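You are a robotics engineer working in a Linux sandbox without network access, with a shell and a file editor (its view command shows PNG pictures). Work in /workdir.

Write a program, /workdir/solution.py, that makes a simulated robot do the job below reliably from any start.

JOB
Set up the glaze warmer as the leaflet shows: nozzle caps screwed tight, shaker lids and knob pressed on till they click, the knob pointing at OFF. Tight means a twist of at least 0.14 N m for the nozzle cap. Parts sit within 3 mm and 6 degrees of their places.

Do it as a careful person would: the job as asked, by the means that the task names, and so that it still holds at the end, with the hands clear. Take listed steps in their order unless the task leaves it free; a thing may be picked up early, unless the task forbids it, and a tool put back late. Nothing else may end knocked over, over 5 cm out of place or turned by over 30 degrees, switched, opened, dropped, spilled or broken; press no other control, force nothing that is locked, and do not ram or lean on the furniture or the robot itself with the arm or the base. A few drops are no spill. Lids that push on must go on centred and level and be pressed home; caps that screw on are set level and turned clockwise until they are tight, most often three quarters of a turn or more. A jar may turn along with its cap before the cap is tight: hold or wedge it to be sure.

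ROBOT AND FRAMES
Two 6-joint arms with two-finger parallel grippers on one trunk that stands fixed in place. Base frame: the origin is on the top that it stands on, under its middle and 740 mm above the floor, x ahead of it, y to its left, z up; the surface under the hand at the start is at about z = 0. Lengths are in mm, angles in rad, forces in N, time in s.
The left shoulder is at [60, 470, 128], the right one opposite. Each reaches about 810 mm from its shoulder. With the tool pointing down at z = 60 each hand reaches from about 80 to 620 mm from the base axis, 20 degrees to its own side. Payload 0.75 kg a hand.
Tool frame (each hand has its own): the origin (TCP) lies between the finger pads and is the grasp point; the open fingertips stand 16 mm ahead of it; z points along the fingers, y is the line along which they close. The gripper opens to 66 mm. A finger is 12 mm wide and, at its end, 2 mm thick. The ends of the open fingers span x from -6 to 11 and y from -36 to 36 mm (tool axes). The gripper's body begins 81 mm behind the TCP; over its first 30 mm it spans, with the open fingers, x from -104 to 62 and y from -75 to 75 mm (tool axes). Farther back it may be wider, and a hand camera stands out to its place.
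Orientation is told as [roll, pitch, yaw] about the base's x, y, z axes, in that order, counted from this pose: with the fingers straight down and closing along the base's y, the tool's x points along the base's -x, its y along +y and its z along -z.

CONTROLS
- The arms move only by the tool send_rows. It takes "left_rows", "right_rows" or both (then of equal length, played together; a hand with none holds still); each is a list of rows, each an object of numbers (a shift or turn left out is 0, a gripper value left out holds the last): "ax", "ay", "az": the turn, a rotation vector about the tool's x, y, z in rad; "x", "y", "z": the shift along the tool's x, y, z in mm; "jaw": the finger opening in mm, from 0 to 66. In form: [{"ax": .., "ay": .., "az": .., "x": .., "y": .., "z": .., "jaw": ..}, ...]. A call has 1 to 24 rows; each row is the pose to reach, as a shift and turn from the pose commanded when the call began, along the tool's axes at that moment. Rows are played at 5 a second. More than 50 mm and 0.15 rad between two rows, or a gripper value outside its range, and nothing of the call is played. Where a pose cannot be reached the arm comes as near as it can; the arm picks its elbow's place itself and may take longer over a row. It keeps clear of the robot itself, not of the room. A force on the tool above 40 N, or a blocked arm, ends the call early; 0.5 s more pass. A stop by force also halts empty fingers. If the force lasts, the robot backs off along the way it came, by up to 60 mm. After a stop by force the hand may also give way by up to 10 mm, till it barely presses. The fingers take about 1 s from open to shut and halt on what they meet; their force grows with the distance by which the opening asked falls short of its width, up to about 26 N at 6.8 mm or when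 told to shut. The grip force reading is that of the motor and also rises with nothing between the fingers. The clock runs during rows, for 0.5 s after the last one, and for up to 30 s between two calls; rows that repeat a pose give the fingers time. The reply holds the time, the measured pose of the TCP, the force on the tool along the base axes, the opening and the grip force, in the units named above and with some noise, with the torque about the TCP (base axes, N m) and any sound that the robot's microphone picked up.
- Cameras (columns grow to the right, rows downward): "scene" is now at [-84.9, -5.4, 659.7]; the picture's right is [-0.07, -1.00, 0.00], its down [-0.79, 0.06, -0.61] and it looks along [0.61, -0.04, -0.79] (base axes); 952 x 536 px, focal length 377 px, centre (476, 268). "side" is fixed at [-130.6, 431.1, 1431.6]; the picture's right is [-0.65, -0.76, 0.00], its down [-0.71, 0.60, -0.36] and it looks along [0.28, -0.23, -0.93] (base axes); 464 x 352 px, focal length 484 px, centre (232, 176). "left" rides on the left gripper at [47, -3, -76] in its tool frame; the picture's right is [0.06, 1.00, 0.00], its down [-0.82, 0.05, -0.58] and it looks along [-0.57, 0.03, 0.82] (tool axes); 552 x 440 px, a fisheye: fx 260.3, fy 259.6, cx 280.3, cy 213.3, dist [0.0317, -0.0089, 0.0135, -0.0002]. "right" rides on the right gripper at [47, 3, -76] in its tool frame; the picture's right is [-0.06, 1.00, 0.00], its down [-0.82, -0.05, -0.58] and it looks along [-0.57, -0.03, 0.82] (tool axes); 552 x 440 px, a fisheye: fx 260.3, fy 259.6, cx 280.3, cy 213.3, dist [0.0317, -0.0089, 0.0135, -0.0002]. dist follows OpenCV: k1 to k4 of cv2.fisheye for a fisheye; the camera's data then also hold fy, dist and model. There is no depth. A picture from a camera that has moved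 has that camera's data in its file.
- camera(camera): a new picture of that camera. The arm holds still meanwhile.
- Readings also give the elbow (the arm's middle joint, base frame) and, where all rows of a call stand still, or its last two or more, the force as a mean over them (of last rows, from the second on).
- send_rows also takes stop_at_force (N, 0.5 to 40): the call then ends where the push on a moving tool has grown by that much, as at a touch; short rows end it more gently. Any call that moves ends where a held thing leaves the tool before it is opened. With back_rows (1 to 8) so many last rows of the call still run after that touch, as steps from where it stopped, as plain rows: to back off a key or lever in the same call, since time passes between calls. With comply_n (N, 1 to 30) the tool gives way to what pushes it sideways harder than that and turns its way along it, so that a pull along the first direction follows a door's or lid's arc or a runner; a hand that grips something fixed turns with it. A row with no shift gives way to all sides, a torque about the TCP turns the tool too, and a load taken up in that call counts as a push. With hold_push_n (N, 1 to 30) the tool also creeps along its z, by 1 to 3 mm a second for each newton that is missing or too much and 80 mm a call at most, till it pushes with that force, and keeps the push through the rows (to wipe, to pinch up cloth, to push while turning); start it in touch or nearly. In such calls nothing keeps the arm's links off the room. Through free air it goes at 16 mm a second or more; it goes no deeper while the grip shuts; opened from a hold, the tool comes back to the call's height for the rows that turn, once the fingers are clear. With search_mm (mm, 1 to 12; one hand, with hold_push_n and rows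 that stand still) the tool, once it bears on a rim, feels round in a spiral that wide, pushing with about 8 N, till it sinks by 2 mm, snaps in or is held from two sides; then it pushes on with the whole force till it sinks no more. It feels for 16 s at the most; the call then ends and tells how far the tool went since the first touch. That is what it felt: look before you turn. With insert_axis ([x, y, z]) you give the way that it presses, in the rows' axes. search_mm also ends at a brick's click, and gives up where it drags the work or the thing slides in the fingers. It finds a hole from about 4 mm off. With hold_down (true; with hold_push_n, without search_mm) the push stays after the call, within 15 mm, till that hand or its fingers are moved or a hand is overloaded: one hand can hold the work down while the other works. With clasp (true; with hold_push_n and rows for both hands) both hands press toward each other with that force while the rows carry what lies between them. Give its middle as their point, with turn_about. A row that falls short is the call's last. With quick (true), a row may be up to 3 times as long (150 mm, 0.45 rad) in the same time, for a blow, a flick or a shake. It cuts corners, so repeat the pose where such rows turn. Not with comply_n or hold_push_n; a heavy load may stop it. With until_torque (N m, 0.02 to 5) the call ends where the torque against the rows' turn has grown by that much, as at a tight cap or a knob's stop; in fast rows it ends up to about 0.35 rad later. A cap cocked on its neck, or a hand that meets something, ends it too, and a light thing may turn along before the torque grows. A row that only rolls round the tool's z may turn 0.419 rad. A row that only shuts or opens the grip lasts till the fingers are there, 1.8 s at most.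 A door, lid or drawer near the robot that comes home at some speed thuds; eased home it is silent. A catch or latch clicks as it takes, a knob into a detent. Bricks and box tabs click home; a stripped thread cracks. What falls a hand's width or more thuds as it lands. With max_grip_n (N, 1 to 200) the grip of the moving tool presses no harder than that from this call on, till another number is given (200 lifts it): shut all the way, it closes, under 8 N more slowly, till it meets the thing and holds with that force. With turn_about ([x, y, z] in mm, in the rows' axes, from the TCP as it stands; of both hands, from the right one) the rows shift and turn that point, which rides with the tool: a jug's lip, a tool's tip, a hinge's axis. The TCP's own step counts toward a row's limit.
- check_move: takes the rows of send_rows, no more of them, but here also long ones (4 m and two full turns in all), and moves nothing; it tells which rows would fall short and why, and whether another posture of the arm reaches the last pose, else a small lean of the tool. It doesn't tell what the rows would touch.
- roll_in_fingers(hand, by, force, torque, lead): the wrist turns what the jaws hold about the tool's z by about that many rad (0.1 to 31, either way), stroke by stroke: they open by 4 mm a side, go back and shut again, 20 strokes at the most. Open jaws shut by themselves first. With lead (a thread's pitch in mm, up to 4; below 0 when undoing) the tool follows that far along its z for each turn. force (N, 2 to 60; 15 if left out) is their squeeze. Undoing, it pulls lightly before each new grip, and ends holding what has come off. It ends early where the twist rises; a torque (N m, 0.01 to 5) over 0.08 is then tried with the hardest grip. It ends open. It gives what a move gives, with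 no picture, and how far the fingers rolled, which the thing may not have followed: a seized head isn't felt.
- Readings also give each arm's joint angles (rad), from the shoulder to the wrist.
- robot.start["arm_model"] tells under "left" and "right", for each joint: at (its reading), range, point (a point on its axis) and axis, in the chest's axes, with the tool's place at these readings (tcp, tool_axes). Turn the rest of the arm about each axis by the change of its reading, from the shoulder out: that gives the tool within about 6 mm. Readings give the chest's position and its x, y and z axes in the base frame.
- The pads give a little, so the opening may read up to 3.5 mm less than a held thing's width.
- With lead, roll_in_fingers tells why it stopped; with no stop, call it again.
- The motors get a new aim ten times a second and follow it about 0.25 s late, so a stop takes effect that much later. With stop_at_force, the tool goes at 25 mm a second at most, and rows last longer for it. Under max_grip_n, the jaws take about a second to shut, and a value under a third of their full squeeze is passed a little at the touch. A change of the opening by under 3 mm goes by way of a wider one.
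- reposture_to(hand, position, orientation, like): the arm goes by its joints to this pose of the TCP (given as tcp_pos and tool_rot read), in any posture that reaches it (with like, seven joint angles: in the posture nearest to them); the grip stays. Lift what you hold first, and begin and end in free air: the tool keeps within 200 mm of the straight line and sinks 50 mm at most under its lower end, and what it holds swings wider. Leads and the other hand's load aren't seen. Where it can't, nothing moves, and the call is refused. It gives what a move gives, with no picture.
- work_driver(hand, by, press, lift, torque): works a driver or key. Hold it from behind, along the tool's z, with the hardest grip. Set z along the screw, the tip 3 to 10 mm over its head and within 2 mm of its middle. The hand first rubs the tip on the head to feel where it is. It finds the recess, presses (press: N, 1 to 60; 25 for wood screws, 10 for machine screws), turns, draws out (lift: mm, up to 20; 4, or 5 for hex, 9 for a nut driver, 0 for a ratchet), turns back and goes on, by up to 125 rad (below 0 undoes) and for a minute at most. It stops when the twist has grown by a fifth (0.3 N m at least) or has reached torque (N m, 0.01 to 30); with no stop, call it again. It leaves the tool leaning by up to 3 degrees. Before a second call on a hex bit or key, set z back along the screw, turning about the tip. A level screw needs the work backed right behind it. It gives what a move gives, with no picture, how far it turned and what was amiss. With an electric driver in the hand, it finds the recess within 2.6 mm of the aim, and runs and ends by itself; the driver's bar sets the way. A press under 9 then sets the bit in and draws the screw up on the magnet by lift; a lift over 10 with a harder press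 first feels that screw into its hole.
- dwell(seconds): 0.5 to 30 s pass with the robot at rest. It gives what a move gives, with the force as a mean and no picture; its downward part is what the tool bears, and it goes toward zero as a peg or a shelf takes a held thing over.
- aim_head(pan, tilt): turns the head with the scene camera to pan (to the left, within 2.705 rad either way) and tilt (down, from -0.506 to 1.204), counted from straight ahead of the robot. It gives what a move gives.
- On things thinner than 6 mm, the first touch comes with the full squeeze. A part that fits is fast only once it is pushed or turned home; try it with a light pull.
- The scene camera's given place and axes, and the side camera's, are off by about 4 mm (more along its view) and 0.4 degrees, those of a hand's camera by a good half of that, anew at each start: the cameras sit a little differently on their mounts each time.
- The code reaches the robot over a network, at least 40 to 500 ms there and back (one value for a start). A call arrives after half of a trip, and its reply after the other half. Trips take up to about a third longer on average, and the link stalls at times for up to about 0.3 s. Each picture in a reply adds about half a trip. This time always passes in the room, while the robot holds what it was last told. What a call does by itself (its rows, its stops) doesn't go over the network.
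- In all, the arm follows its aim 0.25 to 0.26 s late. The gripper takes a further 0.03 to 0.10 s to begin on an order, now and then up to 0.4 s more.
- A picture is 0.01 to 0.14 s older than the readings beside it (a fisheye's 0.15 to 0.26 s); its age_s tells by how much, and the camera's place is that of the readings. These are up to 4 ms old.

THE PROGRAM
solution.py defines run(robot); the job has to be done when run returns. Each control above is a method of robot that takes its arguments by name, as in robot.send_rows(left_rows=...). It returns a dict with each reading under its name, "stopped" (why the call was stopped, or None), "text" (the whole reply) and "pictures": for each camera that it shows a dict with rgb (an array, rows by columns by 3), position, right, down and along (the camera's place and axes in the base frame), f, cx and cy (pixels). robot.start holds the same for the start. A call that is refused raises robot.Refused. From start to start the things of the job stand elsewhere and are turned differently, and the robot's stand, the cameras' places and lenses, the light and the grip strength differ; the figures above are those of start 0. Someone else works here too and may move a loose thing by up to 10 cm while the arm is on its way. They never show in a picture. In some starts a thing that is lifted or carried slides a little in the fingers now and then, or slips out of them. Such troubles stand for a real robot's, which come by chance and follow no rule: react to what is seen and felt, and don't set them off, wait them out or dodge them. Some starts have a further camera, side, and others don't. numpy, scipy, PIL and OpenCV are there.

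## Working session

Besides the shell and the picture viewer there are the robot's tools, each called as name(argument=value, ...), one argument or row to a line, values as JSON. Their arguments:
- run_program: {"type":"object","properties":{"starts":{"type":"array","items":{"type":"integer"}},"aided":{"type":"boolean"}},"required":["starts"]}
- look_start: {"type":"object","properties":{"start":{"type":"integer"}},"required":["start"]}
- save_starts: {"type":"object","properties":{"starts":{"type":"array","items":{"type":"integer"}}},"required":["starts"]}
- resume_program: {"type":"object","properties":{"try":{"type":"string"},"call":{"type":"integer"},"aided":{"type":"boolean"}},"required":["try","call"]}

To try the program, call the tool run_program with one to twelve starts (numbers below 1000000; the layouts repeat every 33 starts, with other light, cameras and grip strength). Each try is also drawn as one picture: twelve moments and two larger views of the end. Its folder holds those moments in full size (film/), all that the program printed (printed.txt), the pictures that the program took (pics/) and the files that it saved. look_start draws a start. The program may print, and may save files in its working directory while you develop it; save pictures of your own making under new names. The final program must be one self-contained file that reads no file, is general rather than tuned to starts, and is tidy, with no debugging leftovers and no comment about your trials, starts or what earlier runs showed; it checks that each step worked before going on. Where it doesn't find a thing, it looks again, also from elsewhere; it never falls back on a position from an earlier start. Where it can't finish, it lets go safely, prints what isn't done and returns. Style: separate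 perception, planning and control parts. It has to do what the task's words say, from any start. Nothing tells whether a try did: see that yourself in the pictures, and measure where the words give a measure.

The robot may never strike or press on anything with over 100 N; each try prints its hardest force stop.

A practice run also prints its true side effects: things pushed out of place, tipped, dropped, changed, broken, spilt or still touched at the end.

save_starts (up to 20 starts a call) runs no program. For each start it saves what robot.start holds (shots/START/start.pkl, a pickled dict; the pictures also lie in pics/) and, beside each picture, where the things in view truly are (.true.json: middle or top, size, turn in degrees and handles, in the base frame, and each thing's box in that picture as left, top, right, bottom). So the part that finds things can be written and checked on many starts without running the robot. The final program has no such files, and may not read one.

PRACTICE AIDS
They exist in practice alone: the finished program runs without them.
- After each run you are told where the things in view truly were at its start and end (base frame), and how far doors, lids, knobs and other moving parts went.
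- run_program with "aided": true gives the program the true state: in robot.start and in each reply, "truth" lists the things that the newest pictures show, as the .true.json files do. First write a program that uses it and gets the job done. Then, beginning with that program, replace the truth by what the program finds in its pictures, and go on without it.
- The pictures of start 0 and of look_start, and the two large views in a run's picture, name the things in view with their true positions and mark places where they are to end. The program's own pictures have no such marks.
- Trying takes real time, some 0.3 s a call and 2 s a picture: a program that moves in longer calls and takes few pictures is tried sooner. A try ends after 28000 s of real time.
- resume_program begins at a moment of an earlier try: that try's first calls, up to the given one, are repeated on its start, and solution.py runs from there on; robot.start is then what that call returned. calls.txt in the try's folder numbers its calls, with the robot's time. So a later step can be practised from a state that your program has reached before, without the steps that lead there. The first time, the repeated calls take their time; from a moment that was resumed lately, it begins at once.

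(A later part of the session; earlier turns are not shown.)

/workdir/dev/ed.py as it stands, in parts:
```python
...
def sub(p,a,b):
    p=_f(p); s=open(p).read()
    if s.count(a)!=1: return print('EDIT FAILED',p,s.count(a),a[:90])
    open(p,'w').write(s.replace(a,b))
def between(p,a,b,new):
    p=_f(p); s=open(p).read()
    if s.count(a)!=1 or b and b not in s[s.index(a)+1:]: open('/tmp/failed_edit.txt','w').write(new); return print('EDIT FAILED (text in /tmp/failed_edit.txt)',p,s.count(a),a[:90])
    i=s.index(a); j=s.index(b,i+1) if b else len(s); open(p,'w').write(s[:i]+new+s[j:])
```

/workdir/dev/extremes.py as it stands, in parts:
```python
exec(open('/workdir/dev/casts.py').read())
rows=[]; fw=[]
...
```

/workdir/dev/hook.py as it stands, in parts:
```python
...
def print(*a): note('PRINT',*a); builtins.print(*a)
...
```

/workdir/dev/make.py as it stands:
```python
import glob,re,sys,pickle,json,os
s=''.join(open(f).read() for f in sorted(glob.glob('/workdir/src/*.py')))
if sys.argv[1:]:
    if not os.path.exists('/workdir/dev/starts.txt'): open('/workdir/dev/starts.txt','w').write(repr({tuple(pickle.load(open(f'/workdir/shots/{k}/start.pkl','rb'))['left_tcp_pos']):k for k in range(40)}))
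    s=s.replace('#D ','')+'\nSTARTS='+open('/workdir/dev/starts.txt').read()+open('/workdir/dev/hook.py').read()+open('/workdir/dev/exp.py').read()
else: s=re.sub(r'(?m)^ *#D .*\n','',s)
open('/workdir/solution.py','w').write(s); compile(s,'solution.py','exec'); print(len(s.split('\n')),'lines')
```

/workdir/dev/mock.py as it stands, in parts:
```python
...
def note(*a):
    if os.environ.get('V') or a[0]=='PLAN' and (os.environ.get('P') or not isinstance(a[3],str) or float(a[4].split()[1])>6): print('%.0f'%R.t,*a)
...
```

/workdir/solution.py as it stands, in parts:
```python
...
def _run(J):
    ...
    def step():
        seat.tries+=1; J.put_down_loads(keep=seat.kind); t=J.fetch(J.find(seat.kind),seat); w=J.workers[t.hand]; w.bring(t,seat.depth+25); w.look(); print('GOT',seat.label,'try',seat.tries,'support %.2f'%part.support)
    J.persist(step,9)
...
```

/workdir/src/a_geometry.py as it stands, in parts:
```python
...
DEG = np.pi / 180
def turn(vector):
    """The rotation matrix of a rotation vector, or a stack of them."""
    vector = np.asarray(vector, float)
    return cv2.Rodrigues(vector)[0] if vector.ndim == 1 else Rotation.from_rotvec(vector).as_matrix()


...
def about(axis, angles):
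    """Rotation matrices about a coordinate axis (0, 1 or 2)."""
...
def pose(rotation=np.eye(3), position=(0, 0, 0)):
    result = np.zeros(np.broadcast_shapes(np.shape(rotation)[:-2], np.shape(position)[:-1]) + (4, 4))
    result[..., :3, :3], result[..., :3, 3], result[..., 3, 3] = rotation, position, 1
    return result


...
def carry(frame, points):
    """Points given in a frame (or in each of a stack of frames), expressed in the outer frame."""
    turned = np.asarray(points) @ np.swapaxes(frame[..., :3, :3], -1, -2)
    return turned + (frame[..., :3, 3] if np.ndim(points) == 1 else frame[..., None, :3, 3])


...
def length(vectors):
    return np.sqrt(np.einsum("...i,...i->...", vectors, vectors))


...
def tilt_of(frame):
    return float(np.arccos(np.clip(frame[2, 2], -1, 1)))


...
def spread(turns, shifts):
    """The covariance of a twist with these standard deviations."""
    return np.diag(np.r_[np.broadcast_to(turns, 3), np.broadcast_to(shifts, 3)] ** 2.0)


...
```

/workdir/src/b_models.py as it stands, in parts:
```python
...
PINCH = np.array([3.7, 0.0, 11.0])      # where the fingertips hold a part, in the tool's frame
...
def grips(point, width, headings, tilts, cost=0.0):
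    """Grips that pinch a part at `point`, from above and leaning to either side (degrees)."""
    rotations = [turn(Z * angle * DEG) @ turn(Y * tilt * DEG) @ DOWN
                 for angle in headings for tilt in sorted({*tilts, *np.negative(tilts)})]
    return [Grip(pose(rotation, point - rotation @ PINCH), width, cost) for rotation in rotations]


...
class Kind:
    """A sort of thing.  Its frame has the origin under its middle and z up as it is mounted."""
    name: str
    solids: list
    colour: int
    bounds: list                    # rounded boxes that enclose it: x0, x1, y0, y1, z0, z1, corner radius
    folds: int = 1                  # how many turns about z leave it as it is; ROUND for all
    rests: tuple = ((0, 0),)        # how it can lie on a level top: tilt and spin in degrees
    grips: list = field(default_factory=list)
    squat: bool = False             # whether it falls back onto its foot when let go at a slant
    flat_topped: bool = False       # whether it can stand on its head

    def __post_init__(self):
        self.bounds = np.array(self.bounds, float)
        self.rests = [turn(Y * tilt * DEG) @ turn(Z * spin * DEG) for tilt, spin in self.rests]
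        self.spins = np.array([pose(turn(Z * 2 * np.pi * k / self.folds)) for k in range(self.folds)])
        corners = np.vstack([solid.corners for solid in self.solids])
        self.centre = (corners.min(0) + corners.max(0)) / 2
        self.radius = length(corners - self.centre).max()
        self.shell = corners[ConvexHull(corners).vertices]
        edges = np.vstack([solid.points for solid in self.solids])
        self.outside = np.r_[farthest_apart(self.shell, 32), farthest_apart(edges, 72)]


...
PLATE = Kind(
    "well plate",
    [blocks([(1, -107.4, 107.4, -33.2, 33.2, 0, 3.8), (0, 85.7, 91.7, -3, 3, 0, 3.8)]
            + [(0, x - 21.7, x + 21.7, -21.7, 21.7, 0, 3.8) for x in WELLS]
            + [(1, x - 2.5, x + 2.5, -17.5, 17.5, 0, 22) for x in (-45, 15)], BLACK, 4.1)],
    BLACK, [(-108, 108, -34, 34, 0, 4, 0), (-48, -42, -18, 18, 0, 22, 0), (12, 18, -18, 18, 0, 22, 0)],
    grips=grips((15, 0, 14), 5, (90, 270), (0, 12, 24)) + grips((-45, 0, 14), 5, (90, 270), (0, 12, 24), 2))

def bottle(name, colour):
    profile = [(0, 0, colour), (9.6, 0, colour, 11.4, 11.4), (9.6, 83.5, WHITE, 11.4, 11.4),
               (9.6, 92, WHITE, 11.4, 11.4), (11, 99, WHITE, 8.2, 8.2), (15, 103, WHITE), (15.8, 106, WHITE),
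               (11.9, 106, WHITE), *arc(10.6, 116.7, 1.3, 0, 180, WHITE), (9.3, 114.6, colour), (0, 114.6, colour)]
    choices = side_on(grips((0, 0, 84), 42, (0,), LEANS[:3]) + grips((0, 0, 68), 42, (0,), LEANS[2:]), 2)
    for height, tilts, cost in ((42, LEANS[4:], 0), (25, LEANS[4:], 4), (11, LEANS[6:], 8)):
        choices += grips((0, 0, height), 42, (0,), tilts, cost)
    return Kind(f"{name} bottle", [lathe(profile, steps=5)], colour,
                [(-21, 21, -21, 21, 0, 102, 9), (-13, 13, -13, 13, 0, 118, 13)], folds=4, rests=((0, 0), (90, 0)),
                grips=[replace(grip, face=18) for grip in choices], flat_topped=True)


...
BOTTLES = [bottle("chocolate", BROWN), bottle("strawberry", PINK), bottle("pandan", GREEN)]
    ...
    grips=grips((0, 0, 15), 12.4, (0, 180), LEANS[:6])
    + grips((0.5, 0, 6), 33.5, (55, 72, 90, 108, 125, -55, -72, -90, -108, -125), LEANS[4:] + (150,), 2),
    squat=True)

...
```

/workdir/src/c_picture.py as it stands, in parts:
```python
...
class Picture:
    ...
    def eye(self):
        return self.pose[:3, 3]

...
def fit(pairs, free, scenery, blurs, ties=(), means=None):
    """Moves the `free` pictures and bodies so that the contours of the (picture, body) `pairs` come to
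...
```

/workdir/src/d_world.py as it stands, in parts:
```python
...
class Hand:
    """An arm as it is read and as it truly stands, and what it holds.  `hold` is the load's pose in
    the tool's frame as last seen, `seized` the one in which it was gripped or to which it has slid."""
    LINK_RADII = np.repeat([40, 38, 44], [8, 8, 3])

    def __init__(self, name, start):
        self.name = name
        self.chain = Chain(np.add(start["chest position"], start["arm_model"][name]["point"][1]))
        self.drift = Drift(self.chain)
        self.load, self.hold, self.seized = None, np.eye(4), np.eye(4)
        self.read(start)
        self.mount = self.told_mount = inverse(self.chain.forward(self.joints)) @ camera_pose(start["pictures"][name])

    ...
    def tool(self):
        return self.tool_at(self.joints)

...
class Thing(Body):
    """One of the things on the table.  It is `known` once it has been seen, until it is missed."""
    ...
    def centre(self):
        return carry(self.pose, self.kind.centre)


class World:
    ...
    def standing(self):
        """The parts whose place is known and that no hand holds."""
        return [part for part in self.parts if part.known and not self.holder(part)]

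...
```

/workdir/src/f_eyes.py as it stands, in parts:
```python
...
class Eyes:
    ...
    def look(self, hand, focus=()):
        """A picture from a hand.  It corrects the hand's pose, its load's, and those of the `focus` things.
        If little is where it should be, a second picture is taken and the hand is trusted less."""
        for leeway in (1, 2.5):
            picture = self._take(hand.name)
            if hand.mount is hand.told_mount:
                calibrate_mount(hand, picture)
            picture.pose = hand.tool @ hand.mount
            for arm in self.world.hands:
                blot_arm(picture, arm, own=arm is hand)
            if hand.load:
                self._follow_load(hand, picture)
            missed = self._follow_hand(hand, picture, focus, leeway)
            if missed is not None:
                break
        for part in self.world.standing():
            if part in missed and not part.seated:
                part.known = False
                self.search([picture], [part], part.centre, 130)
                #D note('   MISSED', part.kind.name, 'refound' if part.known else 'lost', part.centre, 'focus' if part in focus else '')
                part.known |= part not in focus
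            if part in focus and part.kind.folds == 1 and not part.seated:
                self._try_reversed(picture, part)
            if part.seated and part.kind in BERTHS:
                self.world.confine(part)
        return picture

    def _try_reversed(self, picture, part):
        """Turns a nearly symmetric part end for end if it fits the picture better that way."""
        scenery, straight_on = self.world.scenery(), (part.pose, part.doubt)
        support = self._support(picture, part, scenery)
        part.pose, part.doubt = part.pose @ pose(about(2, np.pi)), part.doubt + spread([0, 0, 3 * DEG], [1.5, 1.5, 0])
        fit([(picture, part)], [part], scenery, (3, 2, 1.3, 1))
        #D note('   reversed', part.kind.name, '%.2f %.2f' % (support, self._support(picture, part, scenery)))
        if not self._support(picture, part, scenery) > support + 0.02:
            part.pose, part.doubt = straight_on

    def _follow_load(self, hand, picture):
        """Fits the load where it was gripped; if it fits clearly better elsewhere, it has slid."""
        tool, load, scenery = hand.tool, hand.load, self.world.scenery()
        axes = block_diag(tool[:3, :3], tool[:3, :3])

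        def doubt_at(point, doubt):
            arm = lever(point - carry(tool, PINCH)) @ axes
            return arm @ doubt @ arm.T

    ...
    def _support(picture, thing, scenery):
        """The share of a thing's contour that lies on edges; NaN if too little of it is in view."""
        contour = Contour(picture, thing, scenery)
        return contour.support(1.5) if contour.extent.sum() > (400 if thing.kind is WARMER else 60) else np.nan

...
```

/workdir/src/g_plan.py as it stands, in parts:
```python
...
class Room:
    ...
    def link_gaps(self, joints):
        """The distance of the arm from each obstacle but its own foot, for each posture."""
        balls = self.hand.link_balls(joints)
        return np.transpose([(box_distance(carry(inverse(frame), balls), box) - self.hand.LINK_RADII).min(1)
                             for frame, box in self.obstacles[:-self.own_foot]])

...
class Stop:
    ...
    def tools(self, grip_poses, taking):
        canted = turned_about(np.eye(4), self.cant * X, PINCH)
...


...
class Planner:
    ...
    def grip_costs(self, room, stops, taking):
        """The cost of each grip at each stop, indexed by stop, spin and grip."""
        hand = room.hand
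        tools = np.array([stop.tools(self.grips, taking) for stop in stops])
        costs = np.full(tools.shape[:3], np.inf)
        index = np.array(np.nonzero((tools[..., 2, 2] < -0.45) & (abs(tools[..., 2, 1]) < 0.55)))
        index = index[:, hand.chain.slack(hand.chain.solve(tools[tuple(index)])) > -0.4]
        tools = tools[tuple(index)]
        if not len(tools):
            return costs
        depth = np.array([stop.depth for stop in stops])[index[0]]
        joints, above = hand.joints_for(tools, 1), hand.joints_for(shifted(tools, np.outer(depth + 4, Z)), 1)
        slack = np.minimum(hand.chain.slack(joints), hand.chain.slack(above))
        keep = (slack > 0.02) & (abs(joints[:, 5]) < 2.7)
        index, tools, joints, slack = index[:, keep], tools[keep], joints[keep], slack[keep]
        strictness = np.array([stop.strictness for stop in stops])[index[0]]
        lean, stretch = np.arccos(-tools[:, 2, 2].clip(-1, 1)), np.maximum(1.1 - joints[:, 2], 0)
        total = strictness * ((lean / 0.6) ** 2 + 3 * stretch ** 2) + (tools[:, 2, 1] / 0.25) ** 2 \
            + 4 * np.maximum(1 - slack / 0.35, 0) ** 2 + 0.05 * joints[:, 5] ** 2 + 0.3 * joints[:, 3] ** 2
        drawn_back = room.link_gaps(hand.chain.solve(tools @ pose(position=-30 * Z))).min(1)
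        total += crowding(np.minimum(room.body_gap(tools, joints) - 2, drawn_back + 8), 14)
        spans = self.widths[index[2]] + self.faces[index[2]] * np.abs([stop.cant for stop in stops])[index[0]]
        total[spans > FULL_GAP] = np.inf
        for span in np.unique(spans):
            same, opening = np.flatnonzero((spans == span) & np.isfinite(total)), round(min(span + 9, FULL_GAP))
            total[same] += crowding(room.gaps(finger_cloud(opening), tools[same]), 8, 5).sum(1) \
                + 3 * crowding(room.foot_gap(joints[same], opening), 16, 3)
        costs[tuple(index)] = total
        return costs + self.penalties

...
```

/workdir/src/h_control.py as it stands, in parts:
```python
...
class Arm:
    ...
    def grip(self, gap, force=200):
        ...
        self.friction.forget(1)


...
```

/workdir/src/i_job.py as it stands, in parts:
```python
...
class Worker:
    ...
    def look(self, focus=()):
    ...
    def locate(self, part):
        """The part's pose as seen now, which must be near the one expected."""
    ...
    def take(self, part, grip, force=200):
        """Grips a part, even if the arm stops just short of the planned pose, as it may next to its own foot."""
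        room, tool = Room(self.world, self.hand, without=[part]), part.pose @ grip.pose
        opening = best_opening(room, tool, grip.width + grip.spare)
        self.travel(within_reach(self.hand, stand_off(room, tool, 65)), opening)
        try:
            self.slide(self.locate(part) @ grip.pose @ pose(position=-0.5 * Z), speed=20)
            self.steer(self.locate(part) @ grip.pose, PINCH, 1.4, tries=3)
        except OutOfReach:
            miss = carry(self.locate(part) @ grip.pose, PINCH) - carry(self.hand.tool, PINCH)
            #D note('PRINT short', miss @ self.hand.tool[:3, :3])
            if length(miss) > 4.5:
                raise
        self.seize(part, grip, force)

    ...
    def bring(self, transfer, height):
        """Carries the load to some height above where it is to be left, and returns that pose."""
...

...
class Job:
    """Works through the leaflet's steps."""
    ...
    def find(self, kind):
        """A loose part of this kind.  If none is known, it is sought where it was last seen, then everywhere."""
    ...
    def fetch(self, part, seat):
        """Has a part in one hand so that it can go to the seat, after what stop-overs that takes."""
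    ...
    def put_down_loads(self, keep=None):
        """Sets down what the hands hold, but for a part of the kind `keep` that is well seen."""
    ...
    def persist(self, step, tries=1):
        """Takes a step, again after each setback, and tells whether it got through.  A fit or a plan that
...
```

```bash
cd /workdir && cat > /tmp/e1.py <<'EOF'
import sys; sys.path.insert(0,'/workdir/dev')
from ed import *
sub('d_','''    the tool's frame as last seen, `seized` the one in which it was gripped or to which it has slid."""''',
'''    the tool's frame as last seen, `seized` the one in which it was gripped or to which it has slid.
    `barred` are the tool poses that the arm has stopped short of."""''')
sub('d_','''        self.load, self.hold, self.seized = None, np.eye(4), np.eye(4)
''','''        self.load, self.hold, self.seized, self.barred = None, np.eye(4), np.eye(4), []
''')
sub('i_','''            miss = carry(self.locate(part) @ grip.pose, PINCH) - carry(self.hand.tool, PINCH)
            #D note('PRINT short', miss @ self.hand.tool[:3, :3])
            if length(miss) > 4.5:
                raise
''','''            tool = self.locate(part) @ grip.pose
            #D note('PRINT short', (carry(tool, PINCH) - carry(self.hand.tool, PINCH)) @ self.hand.tool[:3, :3])
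            if length(carry(tool, PINCH) - carry(self.hand.tool, PINCH)) > 4.5:
                self.hand.barred.append(tool)
                raise
''')
sub('g_','''        drawn_back = room.link_gaps(''','''        for barred in hand.barred:
            total += 20 * (length(tools[:, :3, 3] - barred[:3, 3]) < 10) * (tools[:, :3, 2] @ barred[:3, 2] > 0.995)
        drawn_back = room.link_gaps(''')
sub('b_','''    flat_topped: bool = False       # whether it can stand on its head
''','''    flat_topped: bool = False       # whether it can stand on its head
    reversal: np.ndarray = None     # a half turn after which it looks much the same
''')
sub('b_','''+ grips((-45, 0, 14), 5, (90, 270), (0, 12, 24), 2))''','''+ grips((-45, 0, 14), 5, (90, 270), (0, 12, 24), 2),
    reversal=pose(turn(np.pi * Z)))''')
sub('b_','''for grip in choices], flat_topped=True)''','''for grip in choices], flat_topped=True,
                reversal=pose(turn(np.pi * X), 83.5 * Z))''')
sub('b_','''LEANS[4:] + (150,), 2),
    squat=True)''','''LEANS[4:] + (150,), 2),
    squat=True, reversal=pose(turn(np.pi * Z)))''')
sub('f_','''part.kind.folds == 1 and not part.seated:''','''part.kind.reversal is not None and not part.seated:''')
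between('f_','''    def _try_reversed(''','''    def _follow_load(''','''    def _try_reversed(self, picture, part):
        """Turns a nearly symmetric part end for end if it can lie that way and then fits the picture better."""
        scenery, straight_on, turned = self.world.scenery(), (part.pose, part.doubt), part.pose @ part.kind.reversal
        if abs(carry(turned, part.kind.centre)[2] - part.centre[2]) > 8:
            return
        needed = self._support(picture, part, scenery) + (0.08 if part.kind in BOTTLES else 0.02)
        part.pose, part.doubt = turned, part.doubt + spread([0, 0, 3 * DEG], [1.5, 1.5, 0])
        fit([(picture, part)], [part], scenery, (3, 2, 1.3, 1))
        #D note('   reversed', part.kind.name, 'needed %.2f got %.2f' % (needed, self._support(picture, part, scenery)))
        if not self._support(picture, part, scenery) > needed:
            part.pose, part.doubt = straight_on

''')
EOF
python3 /tmp/e1.py; grep -n "def pose" -A12 src/a_geometry.py; grep -n "def twisted" -A10 src/a_geometry.py; grep -n "def spread" -A6 src/a_geometry.py; grep -n "def lever" -A8 src/a_geometry.py; python3 dev/truth.py 2>/dev/null | head -30 | cut -c1-200
```

```text
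61:def pose(rotation=np.eye(3), position=(0, 0, 0)):
62-    result = np.zeros(np.broadcast_shapes(np.shape(rotation)[:-2], np.shape(position)[:-1]) + (4, 4))
63-    result[..., :3, :3], result[..., :3, 3], result[..., 3, 3] = rotation, position, 1
64-    return result
65-
66-
67-def inverse(frame):
68-    return pose(frame[:3, :3].T, -frame[:3, :3].T @ frame[:3, 3])
69-
70-
71-def carry(frame, points):
72-    """Points given in a frame (or in each of a stack of frames), expressed in the outer frame."""
73-    turned = np.asarray(points) @ np.swapaxes(frame[..., :3, :3], -1, -2)
86:def twisted(frame, twist):
87-    return pose(turn(twist[..., :3]) @ frame[..., :3, :3], frame[..., :3, 3] + twist[..., 3:])
88-
89-
90-def twist_between(start, end):
91-    return np.r_[turn_vector(end[:3, :3] @ start[:3, :3].T), end[:3, 3] - start[:3, 3]]
92-
93-
94-def length(vectors):
95-    return np.sqrt(np.einsum("...i,...i->...", vectors, vectors))
96-
134:def spread(turns, shifts):
135-    """The covariance of a twist with these standard deviations."""
136-    return np.diag(np.r_[np.broadcast_to(turns, 3), np.broadcast_to(shifts, 3)] ** 2.0)
137-
138-
139-def lattice(*axes):
140-    return np.stack(np.meshgrid(*axes, indexing="ij"), axis=-1).reshape(-1, len(axes)).astype(float)
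127:def lever(arm):
128-    """Maps a twist about one point to the same motion as a twist about the point `arm` further on."""
129-    result = np.eye(6)
130-    result[3:, :3] = cross(np.eye(3), np.asarray(arm, float)).T
131-    return result
132-
133-
134-def spread(turns, shifts):
135-    """The covariance of a twist with these standard deviations."""
water insert {(223.0, 76.0, 86.0)} set()
  0:461,375,55/y-77 1:549,332,53/y106/T9 2:475,365,55/y-90 3:537,434,54/y29/T6 4:488,407,54/y167/T6 5:529,427,55/y-99 6:499,451,55/y-96 7:425,365,55/y-90 8:432,357,55/y93 9:215,270,55/y-47/T7 10:457,2
well plate {(215.0, 67.0, 22.0)} set()
  0:320,315,31/y-90 1:370,265,31/y-90 2:370,365,31/y-90 3:370,365,31/y-90 4:320,365,31/y-90 5:370,365,31/y-90 6:370,365,31/y-90 7:320,365,31/y-90 8:320,315,31/y-90 9:370,265,31/y-90 10:270,265,31/y-90
chocolate glaze bottle {(42.0, 42.0, 118.0)} set()
  0:411,160,71 1:484,119,71 2:463,171,71 3:152,343,21/T90 4:143,198,59 5:243,534,59 6:289,392,71 7:274,531,59 8:409,205,71 9:181,107,59 10:183,274,71 11:196,369,71 12:191,523,71 13:142,232,59 14:234,3
strawberry glaze bottle {(42.0, 42.0, 118.0)} set()
  0:141,230,59 1:194,425,63/T16 2:176,350,59 3:248,595,21/T90 4:196,537,59 5:235,359,71 6:135,336,21/T90 7:178,274,33/T90 8:142,218,59 9:269,430,59 10:93,-29,59 11:117,229,59 12:142,357,71 13:195,306,
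pandan glaze bottle {(42.0, 42.0, 118.0)} set()
  0:134,84,59 1:137,293,21/T90 2:270,335,71 3:291,401,71 4:185,363,71 5:191,86,59 6:178,161,59 7:117,270,59 8:136,324,59 9:569,243,59 10:93,175,59 11:137,58,59 12:125,672,21/T90 13:119,9,59 14:222,287
red sugar shaker {(40.0, 40.0, 60.0)} set()
  0:121,-190,20/T90 1:170,-251,20/T90 2:169,-103,20/T90 3:182,-130,30 4:125,-132,30 5:155,-127,20/T90 6:242,-131,42 7:239,-125,42 8:149,-205,30 9:164,-222,20/T90 10:152,-227,42 11:119,-196,20/T90 12:1
yellow sugar shaker {(40.0, 40.0, 60.0)} set()
  0:107,-263,20/T90 1:290,-311,42 2:260,-180,42 3:282,-178,42 4:182,-198,42 5:267,-203,42 6:291,-210,42 7:193,-218,42 8:232,-262,42 9:156,-332,20/T90 10:68,-333,30 11:116,-349,20/T90 12:167,-153,42 13
blue sugar shaker {(40.0, 40.0, 60.0)} set()
  0:148,-353,30 1:190,-375,30 2:229,-398,20/T90 3:193,-221,30 4:185,-281,42 5:208,-394,20/T90 6:193,-265,30 7:102,-317,20/T90 8:236,-335,42 9:199,-431,30 10:141,-356,42 11:217,-381,42 12:141,-257,42 1
dial thermometer {(33.0, 33.0, 77.0)} set()
  0:464,-387,15/T88 1:463,-482,10/T78 2:186,-354,10/T77 3:168,-328,10/T77 4:434,-327,22/T77 5:183,-237,10/T78 6:551,-235,16/T67 7:418,-63,22/T77 8:491,-288,10/T77 9:480,-198,22/T77 10:385,-88,22/T77 1
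nozzle cap {(33.0, 33.0, 42.0)} set()
  0:384,-442,12/T117 19:403,-458,26/T27 27:409,-439,11/T117 28:413,-359,26/T27 33:384,-442,12/T117
shaker lid {(43.0, 43.0, 16.0)} set()
  1:323,-447,17/T28 5:330,-345,18/T32 6:319,-349,17/T26 15:279,-448,17/T27 23:308,-400,16/T25 24:372,-448,17/T28 34:323,-447,17/T28
heat knob {(32.0, 35.0, 21.0)} set()
  0:436,-228,23/y78 1:502,-214,23/y-175 2:501,-72,23/y29 3:477,-159,23/y-25 4:443,-150,23/y-90 5:481,-81,23/y-60 6:522,-167,23/y-173 7:444,-150,23/y-90 8:454,-105,23/y96 9:493,-250,23/y-90 10:369,-228
```

```bash
cd /workdir && python3 - <<'EOF'
import json,glob
for k in range(33):
    seen={}
    for f in glob.glob(f'shots/{k}/pics/*.true.json'):
        d=json.load(open(f))
        L=d if isinstance(d,list) else d.get('things',d)
        for t in L:
            if 'bottle' in t.get('name',''):
                seen[t['name']]=t.get('middle')
    ly={n.split()[0]:m for n,m in seen.items() if m and m[2]<45}
    if ly: print(k,ly)
EOF
```

```text
(no output)
```

```bash
cd /workdir && cat > dev/exp.py <<'EOF'
def wanted(seat): return True
def _run(J):
    W=J.world
    for w in J.workers.values(): J.persist(w.unfold,2)
    J.persist(J.survey,2)
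    part=min((p for p in W.standing() if p.kind in BOTTLES and tilt_of(p.pose)>1),key=lambda p:min(length((p.centre-h.chain.shoulder)[:2]) for h in W.hands))
    if part.centre[0]>100: part.pose=part.pose@part.kind.reversal; print('FLIPPED')
    seat=next(s for s in J.seats if s.kind is part.kind)
    if seat.host.kind is PLATE: seat.host=Thing(PLATE,W.warmer.pose@pose(about(2,-np.pi/2),(42.1,0,86)))
    def step():
        seat.tries+=1; J.put_down_loads(keep=seat.kind); t=J.fetch(J.find(seat.kind),seat); w=J.workers[t.hand]; w.bring(t,seat.depth+25); w.look(); print('GOT',seat.label,'try',seat.tries,'support %.2f'%part.support)
    J.persist(step,9)
Job.run=_run
EOF
python3 dev/make.py dev
```

```text
2984 lines
```

run_program(
  starts=[60,258,291,324,34,36,39,40],
  aided=true,
)

```text
start 60: the program ran to its end; ended at 174 s after 71 calls; force stops 0; side effects: warmer strawberry is still touched; picture: runs/029_start60/film.png
truly, at the start (base frame, mm): water insert middle [425.0, 315.0, 55.0], turned -90.0 degrees; well plate middle [320.0, 315.0, 31.0], turned -90.0 degrees; chocolate glaze bottle middle [196.0, 211.0, 71.0], turned 113.0 degrees; strawberry glaze bottle middle [73.0, 329.0, 21.0], turned -169.0 degrees; pandan glaze bottle middle [185.0, 276.0, 71.0], turned -12.0 degrees; red sugar shaker middle [217.0, -175.0, 42.0], turned -90.0 degrees; yellow sugar shaker middle [203.0, -273.0, 42.0], turned 89.0 degrees; blue sugar shaker middle [228.0, -328.0, 42.0], turned 1.0 degrees; dial thermometer middle [143.0, -232.0, 10.0], turned -32.0 degrees; nozzle cap middle [380.0, -200.0, 33.0], turned 26.0 degrees; nozzle cap middle [375.0, -253.0, 33.0], turned -90.0 degrees; nozzle cap middle [409.0, -439.0, 11.0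], turned -176.0 degrees; shaker lid middle [297.0, -175.0, 20.0], turned -90.0 degrees; shaker lid middle [297.0, -253.0, 20.0], turned -90.0 degrees; shaker lid middle [326.0, -412.0, 8.0], turned -88.0 degrees; heat knob middle [453.0, -142.0, 23.0], turned -23.0 degrees
truly, at the end (base frame, mm): water insert middle [425.0, 315.0, 55.0], turned -90.0 degrees; well plate middle [320.0, 315.0, 31.0], turned -90.0 degrees; chocolate glaze bottle middle [196.0, 211.0, 71.0], turned 113.0 degrees; strawberry glaze bottle middle [315.0, 43.0, 166.0], turned -180.0 degrees; pandan glaze bottle middle [185.0, 276.0, 71.0], turned -12.0 degrees; red sugar shaker middle [217.0, -175.0, 42.0], turned -90.0 degrees; yellow sugar shaker middle [203.0, -273.0, 42.0], turned 89.0 degrees; blue sugar shaker middle [228.0, -328.0, 42.0], turned 1.0 degrees; dial thermometer middle [143.0, -232.0, 10.0], turned -32.0 degrees; nozzle cap middle [380.0, -200.0, 33.0], turned 26.0 degrees; nozzle cap middle [375.0, -253.0, 33.0], turned -90.0 degrees; nozzle cap middle [409.0, -439.0, 11.0], turned -176.0 degrees; shaker lid middle [297.0, -175.0, 20.0], turned -90.0 degrees; shaker lid middle [297.0, -253.0, 20.0], turned -90.0 degrees; shaker lid middle [326.0, -412.0, 8.0], turned -88.0 degrees; heat knob middle [453.0, -142.0, 23.0], turned -23.0 degrees
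Setback: a pose was out of reach.
GOT strawberry bottle try 2 support 0.80
real 444 waiting 278 calls 71 pics 23 clock 174.0

start 258: the program ran to its end; ended at 124 s after 41 calls; force stops 0; side effects: warmer strawberry is still touched; warmer strawberry does not stay where it was left; picture: runs/029_start258/film.png
truly, at the start (base frame, mm): water insert middle [425.0, 315.0, 55.0], turned -90.0 degrees; well plate middle [320.0, 315.0, 31.0], turned -90.0 degrees; chocolate glaze bottle middle [196.0, 211.0, 71.0], turned 113.0 degrees; strawberry glaze bottle middle [73.0, 329.0, 21.0], turned -169.0 degrees; pandan glaze bottle middle [185.0, 276.0, 71.0], turned -12.0 degrees; red sugar shaker middle [217.0, -175.0, 42.0], turned -90.0 degrees; yellow sugar shaker middle [203.0, -273.0, 42.0], turned 89.0 degrees; blue sugar shaker middle [228.0, -328.0, 42.0], turned 1.0 degrees; dial thermometer middle [143.0, -232.0, 10.0], turned -32.0 degrees; nozzle cap middle [380.0, -200.0, 33.0], turned 26.0 degrees; nozzle cap middle [375.0, -253.0, 33.0], turned -90.0 degrees; nozzle cap middle [409.0, -439.0, 11.0], turned -176.0 degrees; shaker lid middle [297.0, -175.0, 20.0], turned -90.0 degrees; shaker lid middle [297.0, -253.0, 20.0], turned -90.0 degrees; shaker lid middle [326.0, -412.0, 8.0], turned -88.0 degrees; heat knob middle [453.0, -142.0, 23.0], turned -23.0 degrees
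truly, at the end (base frame, mm): water insert middle [425.0, 315.0, 55.0], turned -90.0 degrees; well plate middle [320.0, 315.0, 31.0], turned -90.0 degrees; chocolate glaze bottle middle [196.0, 211.0, 71.0], turned 113.0 degrees; strawberry glaze bottle middle [317.0, 47.0, 173.0], turned -180.0 degrees; pandan glaze bottle middle [185.0, 276.0, 71.0], turned -12.0 degrees; red sugar shaker middle [217.0, -175.0, 42.0], turned -90.0 degrees; yellow sugar shaker middle [203.0, -273.0, 42.0], turned 89.0 degrees; blue sugar shaker middle [228.0, -328.0, 42.0], turned 1.0 degrees; dial thermometer middle [143.0, -232.0, 10.0], turned -32.0 degrees; nozzle cap middle [380.0, -200.0, 33.0], turned 26.0 degrees; nozzle cap middle [375.0, -253.0, 33.0], turned -90.0 degrees; nozzle cap middle [409.0, -439.0, 11.0], turned -176.0 degrees; shaker lid middle [297.0, -175.0, 20.0], turned -90.0 degrees; shaker lid middle [297.0, -253.0, 20.0], turned -90.0 degrees; shaker lid middle [326.0, -412.0, 8.0], turned -88.0 degrees; heat knob middle [453.0, -142.0, 23.0], turned -23.0 degrees
Setback: a pose was out of reach.
Setback: the strawberry bottle isn't where it was.
GOT strawberry bottle try 3 support 0.84
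real 340 waiting 182 calls 41 pics 15 clock 123.5

start 291: the program ran to its end; ended at 190 s after 69 calls; force stops 0; side effects: warmer strawberry is still touched; picture: runs/029_start291/film.png
truly, at the start (base frame, mm): water insert middle [425.0, 315.0, 55.0], turned -90.0 degrees; well plate middle [320.0, 315.0, 31.0], turned -90.0 degrees; chocolate glaze bottle middle [196.0, 211.0, 71.0], turned 113.0 degrees; strawberry glaze bottle middle [73.0, 329.0, 21.0], turned -169.0 degrees; pandan glaze bottle middle [185.0, 276.0, 71.0], turned -12.0 degrees; red sugar shaker middle [217.0, -175.0, 42.0], turned -90.0 degrees; yellow sugar shaker middle [203.0, -273.0, 42.0], turned 89.0 degrees; blue sugar shaker middle [228.0, -328.0, 42.0], turned 1.0 degrees; dial thermometer middle [143.0, -232.0, 10.0], turned -32.0 degrees; nozzle cap middle [380.0, -200.0, 33.0], turned 26.0 degrees; nozzle cap middle [375.0, -253.0, 33.0], turned -90.0 degrees; nozzle cap middle [409.0, -439.0, 11.0], turned -176.0 degrees; shaker lid middle [297.0, -175.0, 20.0], turned -90.0 degrees; shaker lid middle [297.0, -253.0, 20.0], turned -90.0 degrees; shaker lid middle [326.0, -412.0, 8.0], turned -88.0 degrees; heat knob middle [453.0, -142.0, 23.0], turned -23.0 degrees
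truly, at the end (base frame, mm): water insert middle [425.0, 315.0, 55.0], turned -90.0 degrees; well plate middle [320.0, 315.0, 31.0], turned -90.0 degrees; chocolate glaze bottle middle [196.0, 211.0, 71.0], turned 113.0 degrees; strawberry glaze bottle middle [316.0, 44.0, 169.0], turned 180.0 degrees; pandan glaze bottle middle [185.0, 276.0, 71.0], turned -12.0 degrees; red sugar shaker middle [217.0, -175.0, 42.0], turned -90.0 degrees; yellow sugar shaker middle [203.0, -273.0, 42.0], turned 89.0 degrees; blue sugar shaker middle [228.0, -328.0, 42.0], turned 1.0 degrees; dial thermometer middle [143.0, -232.0, 10.0], turned -32.0 degrees; nozzle cap middle [380.0, -200.0, 33.0], turned 26.0 degrees; nozzle cap middle [375.0, -253.0, 33.0], turned -90.0 degrees; nozzle cap middle [409.0, -439.0, 11.0], turned -176.0 degrees; shaker lid middle [297.0, -175.0, 20.0], turned -90.0 degrees; shaker lid middle [297.0, -253.0, 20.0], turned -90.0 degrees; shaker lid middle [326.0, -412.0, 8.0], turned -88.0 degrees; heat knob middle [453.0, -142.0, 23.0], turned -23.0 degrees
Setback: a pose was out of reach.
GOT strawberry bottle try 2 support 0.84
real 429 waiting 266 calls 69 pics 22 clock 189.3

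start 324: the program ran to its end; ended at 164 s after 70 calls; force stops 0; side effects: warmer strawberry is still touched; picture: runs/029_start324/film.png
truly, at the start (base frame, mm): water insert middle [425.0, 315.0, 55.0], turned -90.0 degrees; well plate middle [320.0, 315.0, 31.0], turned -90.0 degrees; chocolate glaze bottle middle [196.0, 211.0, 71.0], turned 113.0 degrees; strawberry glaze bottle middle [73.0, 329.0, 21.0], turned -169.0 degrees; pandan glaze bottle middle [185.0, 276.0, 71.0], turned -12.0 degrees; red sugar shaker middle [217.0, -175.0, 42.0], turned -90.0 degrees; yellow sugar shaker middle [203.0, -273.0, 42.0], turned 89.0 degrees; blue sugar shaker middle [228.0, -328.0, 42.0], turned 1.0 degrees; dial thermometer middle [143.0, -232.0, 10.0], turned -32.0 degrees; nozzle cap middle [380.0, -200.0, 33.0], turned 26.0 degrees; nozzle cap middle [375.0, -253.0, 33.0], turned -90.0 degrees; nozzle cap middle [409.0, -439.0, 11.0], turned -176.0 degrees; shaker lid middle [297.0, -175.0, 20.0], turned -90.0 degrees; shaker lid middle [297.0, -253.0, 20.0], turned -90.0 degrees; shaker lid middle [326.0, -412.0, 8.0], turned -88.0 degrees; heat knob middle [453.0, -142.0, 23.0], turned -23.0 degrees
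truly, at the end (base frame, mm): water insert middle [425.0, 315.0, 55.0], turned -90.0 degrees; well plate middle [320.0, 315.0, 31.0], turned -90.0 degrees; chocolate glaze bottle middle [196.0, 211.0, 71.0], turned 113.0 degrees; strawberry glaze bottle middle [315.0, 44.0, 164.0], turned 180.0 degrees; pandan glaze bottle middle [181.0, 276.0, 71.0], turned -14.0 degrees; red sugar shaker middle [217.0, -175.0, 42.0], turned -90.0 degrees; yellow sugar shaker middle [203.0, -273.0, 42.0], turned 89.0 degrees; blue sugar shaker middle [228.0, -328.0, 42.0], turned 1.0 degrees; dial thermometer middle [143.0, -232.0, 10.0], turned -32.0 degrees; nozzle cap middle [380.0, -200.0, 33.0], turned 26.0 degrees; nozzle cap middle [375.0, -253.0, 33.0], turned -90.0 degrees; nozzle cap middle [409.0, -439.0, 11.0], turned -176.0 degrees; shaker lid middle [297.0, -175.0, 20.0], turned -90.0 degrees; shaker lid middle [297.0, -253.0, 20.0], turned -90.0 degrees; shaker lid middle [326.0, -412.0, 8.0], turned -88.0 degrees; heat knob middle [453.0, -142.0, 23.0], turned -23.0 degrees
Setback: a pose was out of reach.
GOT strawberry bottle try 2 support 0.86
real 400 waiting 248 calls 70 pics 23 clock 163.5

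start 34: the program ran to its end; ended at 151 s after 52 calls; force stops 0; side effects: warmer pandan is still touched; picture: runs/029_start34/film.png
truly, at the start (base frame, mm): water insert middle [549.0, 332.0, 53.0], turned 106.0 degrees; well plate middle [370.0, 265.0, 31.0], turned -90.0 degrees; chocolate glaze bottle middle [484.0, 119.0, 71.0], turned 169.0 degrees; strawberry glaze bottle middle [194.0, 425.0, 63.0], turned -99.0 degrees; pandan glaze bottle middle [137.0, 293.0, 21.0], turned -180.0 degrees; red sugar shaker middle [170.0, -251.0, 20.0], turned -90.0 degrees; yellow sugar shaker middle [290.0, -311.0, 42.0], turned 147.0 degrees; blue sugar shaker middle [190.0, -375.0, 30.0], turned -132.0 degrees; dial thermometer middle [463.0, -482.0, 10.0], turned 133.0 degrees; nozzle cap middle [408.0, -201.0, 33.0], turned -59.0 degrees; nozzle cap middle [444.0, -310.0, 33.0], turned 100.0 degrees; nozzle cap middle [401.0, -397.0, 33.0], turned -155.0 degrees; shaker lid middle [347.0, -225.0, 20.0], turned -90.0 degrees; shaker lid middle [361.0, -313.0, 20.0], turned 42.0 degrees; shaker lid middle [323.0, -447.0, 17.0], turned -21.0 degrees; heat knob middle [502.0, -214.0, 23.0], turned -175.0 degrees
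truly, at the end (base frame, mm): water insert middle [549.0, 332.0, 53.0], turned 106.0 degrees; well plate middle [370.0, 265.0, 31.0], turned -90.0 degrees; chocolate glaze bottle middle [484.0, 119.0, 71.0], turned 169.0 degrees; strawberry glaze bottle middle [194.0, 425.0, 63.0], turned -99.0 degrees; pandan glaze bottle middle [366.0, -66.0, 169.0], turned 90.0 degrees; red sugar shaker middle [170.0, -251.0, 20.0], turned -90.0 degrees; yellow sugar shaker middle [290.0, -311.0, 42.0], turned 147.0 degrees; blue sugar shaker middle [190.0, -375.0, 30.0], turned -132.0 degrees; dial thermometer middle [463.0, -482.0, 10.0], turned 133.0 degrees; nozzle cap middle [408.0, -201.0, 33.0], turned -59.0 degrees; nozzle cap middle [444.0, -310.0, 33.0], turned 100.0 degrees; nozzle cap middle [401.0, -397.0, 33.0], turned -155.0 degrees; shaker lid middle [347.0, -225.0, 20.0], turned -90.0 degrees; shaker lid middle [361.0, -313.0, 20.0], turned 42.0 degrees; shaker lid middle [323.0, -447.0, 17.0], turned -21.0 degrees; heat knob middle [502.0, -214.0, 23.0], turned -175.0 degrees
FLIPPED
Setback: the pandan bottle isn't where it was.
GOT pandan bottle try 2 support 0.78
real 374 waiting 231 calls 52 pics 17 clock 150.8

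start 36: the program ran to its end; ended at 147 s after 51 calls; force stops 0; side effects: warmer chocolate is still touched; picture: runs/029_start36/film.png
truly, at the start (base frame, mm): water insert middle [538.0, 434.0, 54.0], turned 29.0 degrees; well plate middle [370.0, 365.0, 31.0], turned -90.0 degrees; chocolate glaze bottle middle [152.0, 343.0, 21.0], turned 117.0 degrees; strawberry glaze bottle middle [248.0, 595.0, 21.0], turned -178.0 degrees; pandan glaze bottle middle [291.0, 401.0, 71.0], turned -15.0 degrees; red sugar shaker middle [182.0, -130.0, 30.0], turned 47.0 degrees; yellow sugar shaker middle [282.0, -178.0, 42.0], turned 45.0 degrees; blue sugar shaker middle [193.0, -221.0, 30.0], turned -61.0 degrees; dial thermometer middle [168.0, -328.0, 10.0], turned -25.0 degrees; nozzle cap middle [430.0, -92.0, 33.0], turned -73.0 degrees; nozzle cap middle [415.0, -190.0, 33.0], turned -18.0 degrees; nozzle cap middle [425.0, -281.0, 33.0], turned -90.0 degrees; shaker lid middle [347.0, -125.0, 20.0], turned -90.0 degrees; shaker lid middle [347.0, -203.0, 20.0], turned -90.0 degrees; shaker lid middle [347.0, -281.0, 20.0], turned -90.0 degrees; heat knob middle [477.0, -159.0, 23.0], turned -25.0 degrees
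truly, at the end (base frame, mm): water insert middle [538.0, 434.0, 54.0], turned 29.0 degrees; well plate middle [370.0, 365.0, 31.0], turned -90.0 degrees; chocolate glaze bottle middle [368.0, 155.0, 169.0], turned -91.0 degrees; strawberry glaze bottle middle [248.0, 595.0, 21.0], turned -178.0 degrees; pandan glaze bottle middle [291.0, 401.0, 71.0], turned -15.0 degrees; red sugar shaker middle [182.0, -130.0, 30.0], turned 47.0 degrees; yellow sugar shaker middle [282.0, -178.0, 42.0], turned 45.0 degrees; blue sugar shaker middle [193.0, -221.0, 30.0], turned -61.0 degrees; dial thermometer middle [168.0, -328.0, 10.0], turned -25.0 degrees; nozzle cap middle [430.0, -92.0, 33.0], turned -73.0 degrees; nozzle cap middle [415.0, -190.0, 33.0], turned -18.0 degrees; nozzle cap middle [425.0, -281.0, 33.0], turned -90.0 degrees; shaker lid middle [347.0, -125.0, 20.0], turned -90.0 degrees; shaker lid middle [347.0, -203.0, 20.0], turned -90.0 degrees; shaker lid middle [347.0, -281.0, 20.0], turned -90.0 degrees; heat knob middle [477.0, -159.0, 23.0], turned -25.0 degrees
FLIPPED
Setback: the chocolate bottle isn't where it was.
GOT chocolate bottle try 2 support 0.75
real 383 waiting 228 calls 51 pics 17 clock 146.8

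start 39: the program ran to its end; ended at 154 s after 63 calls; force stops 0; side effects: warmer strawberry is still touched; picture: runs/029_start39/film.png
truly, at the start (base frame, mm): water insert middle [499.0, 451.0, 55.0], turned -96.0 degrees; well plate middle [370.0, 365.0, 31.0], turned -90.0 degrees; chocolate glaze bottle middle [289.0, 392.0, 71.0], turned -56.0 degrees; strawberry glaze bottle middle [135.0, 336.0, 21.0], turned 91.0 degrees; pandan glaze bottle middle [178.0, 161.0, 59.0], turned -139.0 degrees; red sugar shaker middle [242.0, -131.0, 42.0], turned 20.0 degrees; yellow sugar shaker middle [291.0, -210.0, 42.0], turned 86.0 degrees; blue sugar shaker middle [193.0, -265.0, 30.0], turned 54.0 degrees; dial thermometer middle [551.0, -235.0, 16.0], turned -154.0 degrees; nozzle cap middle [425.0, -125.0, 33.0], turned -90.0 degrees; nozzle cap middle [452.0, -204.0, 33.0], turned 167.0 degrees; nozzle cap middle [441.0, -274.0, 33.0], turned -157.0 degrees; shaker lid middle [351.0, -135.0, 20.0], turned 127.0 degrees; shaker lid middle [347.0, -203.0, 20.0], turned -90.0 degrees; shaker lid middle [319.0, -349.0, 17.0], turned -121.0 degrees; heat knob middle [522.0, -167.0, 23.0], turned -173.0 degrees
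truly, at the end (base frame, mm): water insert middle [499.0, 451.0, 55.0], turned -96.0 degrees; well plate middle [370.0, 365.0, 31.0], turned -90.0 degrees; chocolate glaze bottle middle [289.0, 392.0, 71.0], turned -56.0 degrees; strawberry glaze bottle middle [366.0, 94.0, 166.0], turned 90.0 degrees; pandan glaze bottle middle [178.0, 161.0, 59.0], turned -139.0 degrees; red sugar shaker middle [242.0, -131.0, 42.0], turned 20.0 degrees; yellow sugar shaker middle [291.0, -210.0, 42.0], turned 86.0 degrees; blue sugar shaker middle [193.0, -265.0, 30.0], turned 54.0 degrees; dial thermometer middle [551.0, -235.0, 16.0], turned -154.0 degrees; nozzle cap middle [425.0, -125.0, 33.0], turned -90.0 degrees; nozzle cap middle [452.0, -204.0, 33.0], turned 167.0 degrees; nozzle cap middle [441.0, -274.0, 33.0], turned -157.0 degrees; shaker lid middle [351.0, -135.0, 20.0], turned 127.0 degrees; shaker lid middle [347.0, -203.0, 20.0], turned -90.0 degrees; shaker lid middle [319.0, -349.0, 17.0], turned -121.0 degrees; heat knob middle [522.0, -167.0, 23.0], turned -173.0 degrees
FLIPPED
Setback: the strawberry bottle isn't where it was.
GOT strawberry bottle try 2 support 0.80
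real 393 waiting 226 calls 63 pics 21 clock 153.5

start 40: the program ran to its end; ended at 247 s after 84 calls; force stops 0; side effects: warmer strawberry is still touched; warmer strawberry does not stay where it was left; picture: runs/029_start40/film.png
truly, at the start (base frame, mm): water insert middle [425.0, 365.0, 55.0], turned -90.0 degrees; well plate middle [320.0, 365.0, 31.0], turned -90.0 degrees; chocolate glaze bottle middle [274.0, 531.0, 59.0], turned 146.0 degrees; strawberry glaze bottle middle [178.0, 274.0, 33.0], turned 40.0 degrees; pandan glaze bottle middle [117.0, 270.0, 59.0], turned -51.0 degrees; red sugar shaker middle [239.0, -125.0, 42.0], turned -179.0 degrees; yellow sugar shaker middle [193.0, -218.0, 42.0], turned 158.0 degrees; blue sugar shaker middle [102.0, -317.0, 20.0], turned -90.0 degrees; dial thermometer middle [418.0, -63.0, 22.0], turned 179.0 degrees; nozzle cap middle [375.0, -125.0, 33.0], turned -90.0 degrees; nozzle cap middle [390.0, -200.0, 33.0], turned -116.0 degrees; nozzle cap middle [363.0, -378.0, 21.0], turned -98.0 degrees; shaker lid middle [297.0, -125.0, 20.0], turned -90.0 degrees; shaker lid middle [297.0, -203.0, 20.0], turned -90.0 degrees; shaker lid middle [289.0, -365.0, 8.0], turned 179.0 degrees; heat knob middle [444.0, -150.0, 23.0], turned -90.0 degrees
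truly, at the end (base frame, mm): water insert middle [425.0, 365.0, 55.0], turned -90.0 degrees; well plate middle [320.0, 365.0, 31.0], turned -90.0 degrees; chocolate glaze bottle middle [274.0, 531.0, 59.0], turned 146.0 degrees; strawberry glaze bottle middle [318.0, 91.0, 162.0], turned 90.0 degrees; pandan glaze bottle middle [117.0, 270.0, 59.0], turned -51.0 degrees; red sugar shaker middle [239.0, -125.0, 42.0], turned -179.0 degrees; yellow sugar shaker middle [193.0, -218.0, 42.0], turned 158.0 degrees; blue sugar shaker middle [102.0, -317.0, 20.0], turned -90.0 degrees; dial thermometer middle [418.0, -63.0, 22.0], turned 179.0 degrees; nozzle cap middle [375.0, -125.0, 33.0], turned -90.0 degrees; nozzle cap middle [390.0, -200.0, 33.0], turned -116.0 degrees; nozzle cap middle [363.0, -378.0, 21.0], turned -98.0 degrees; shaker lid middle [297.0, -125.0, 20.0], turned -90.0 degrees; shaker lid middle [297.0, -203.0, 20.0], turned -90.0 degrees; shaker lid middle [289.0, -365.0, 8.0], turned 179.0 degrees; heat knob middle [444.0, -150.0, 23.0], turned -90.0 degrees
FLIPPED
Setback: stopped in row 10 (left hand): the held thing left the tool; the commanded pose is now the measured one.
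Setback: stopped in row 9 (right hand): the held thing left the tool; the commanded pose is now the measured one.
GOT strawberry bottle try 3 support 0.86
real 530 waiting 355 calls 84 pics 26 clock 246.2
```

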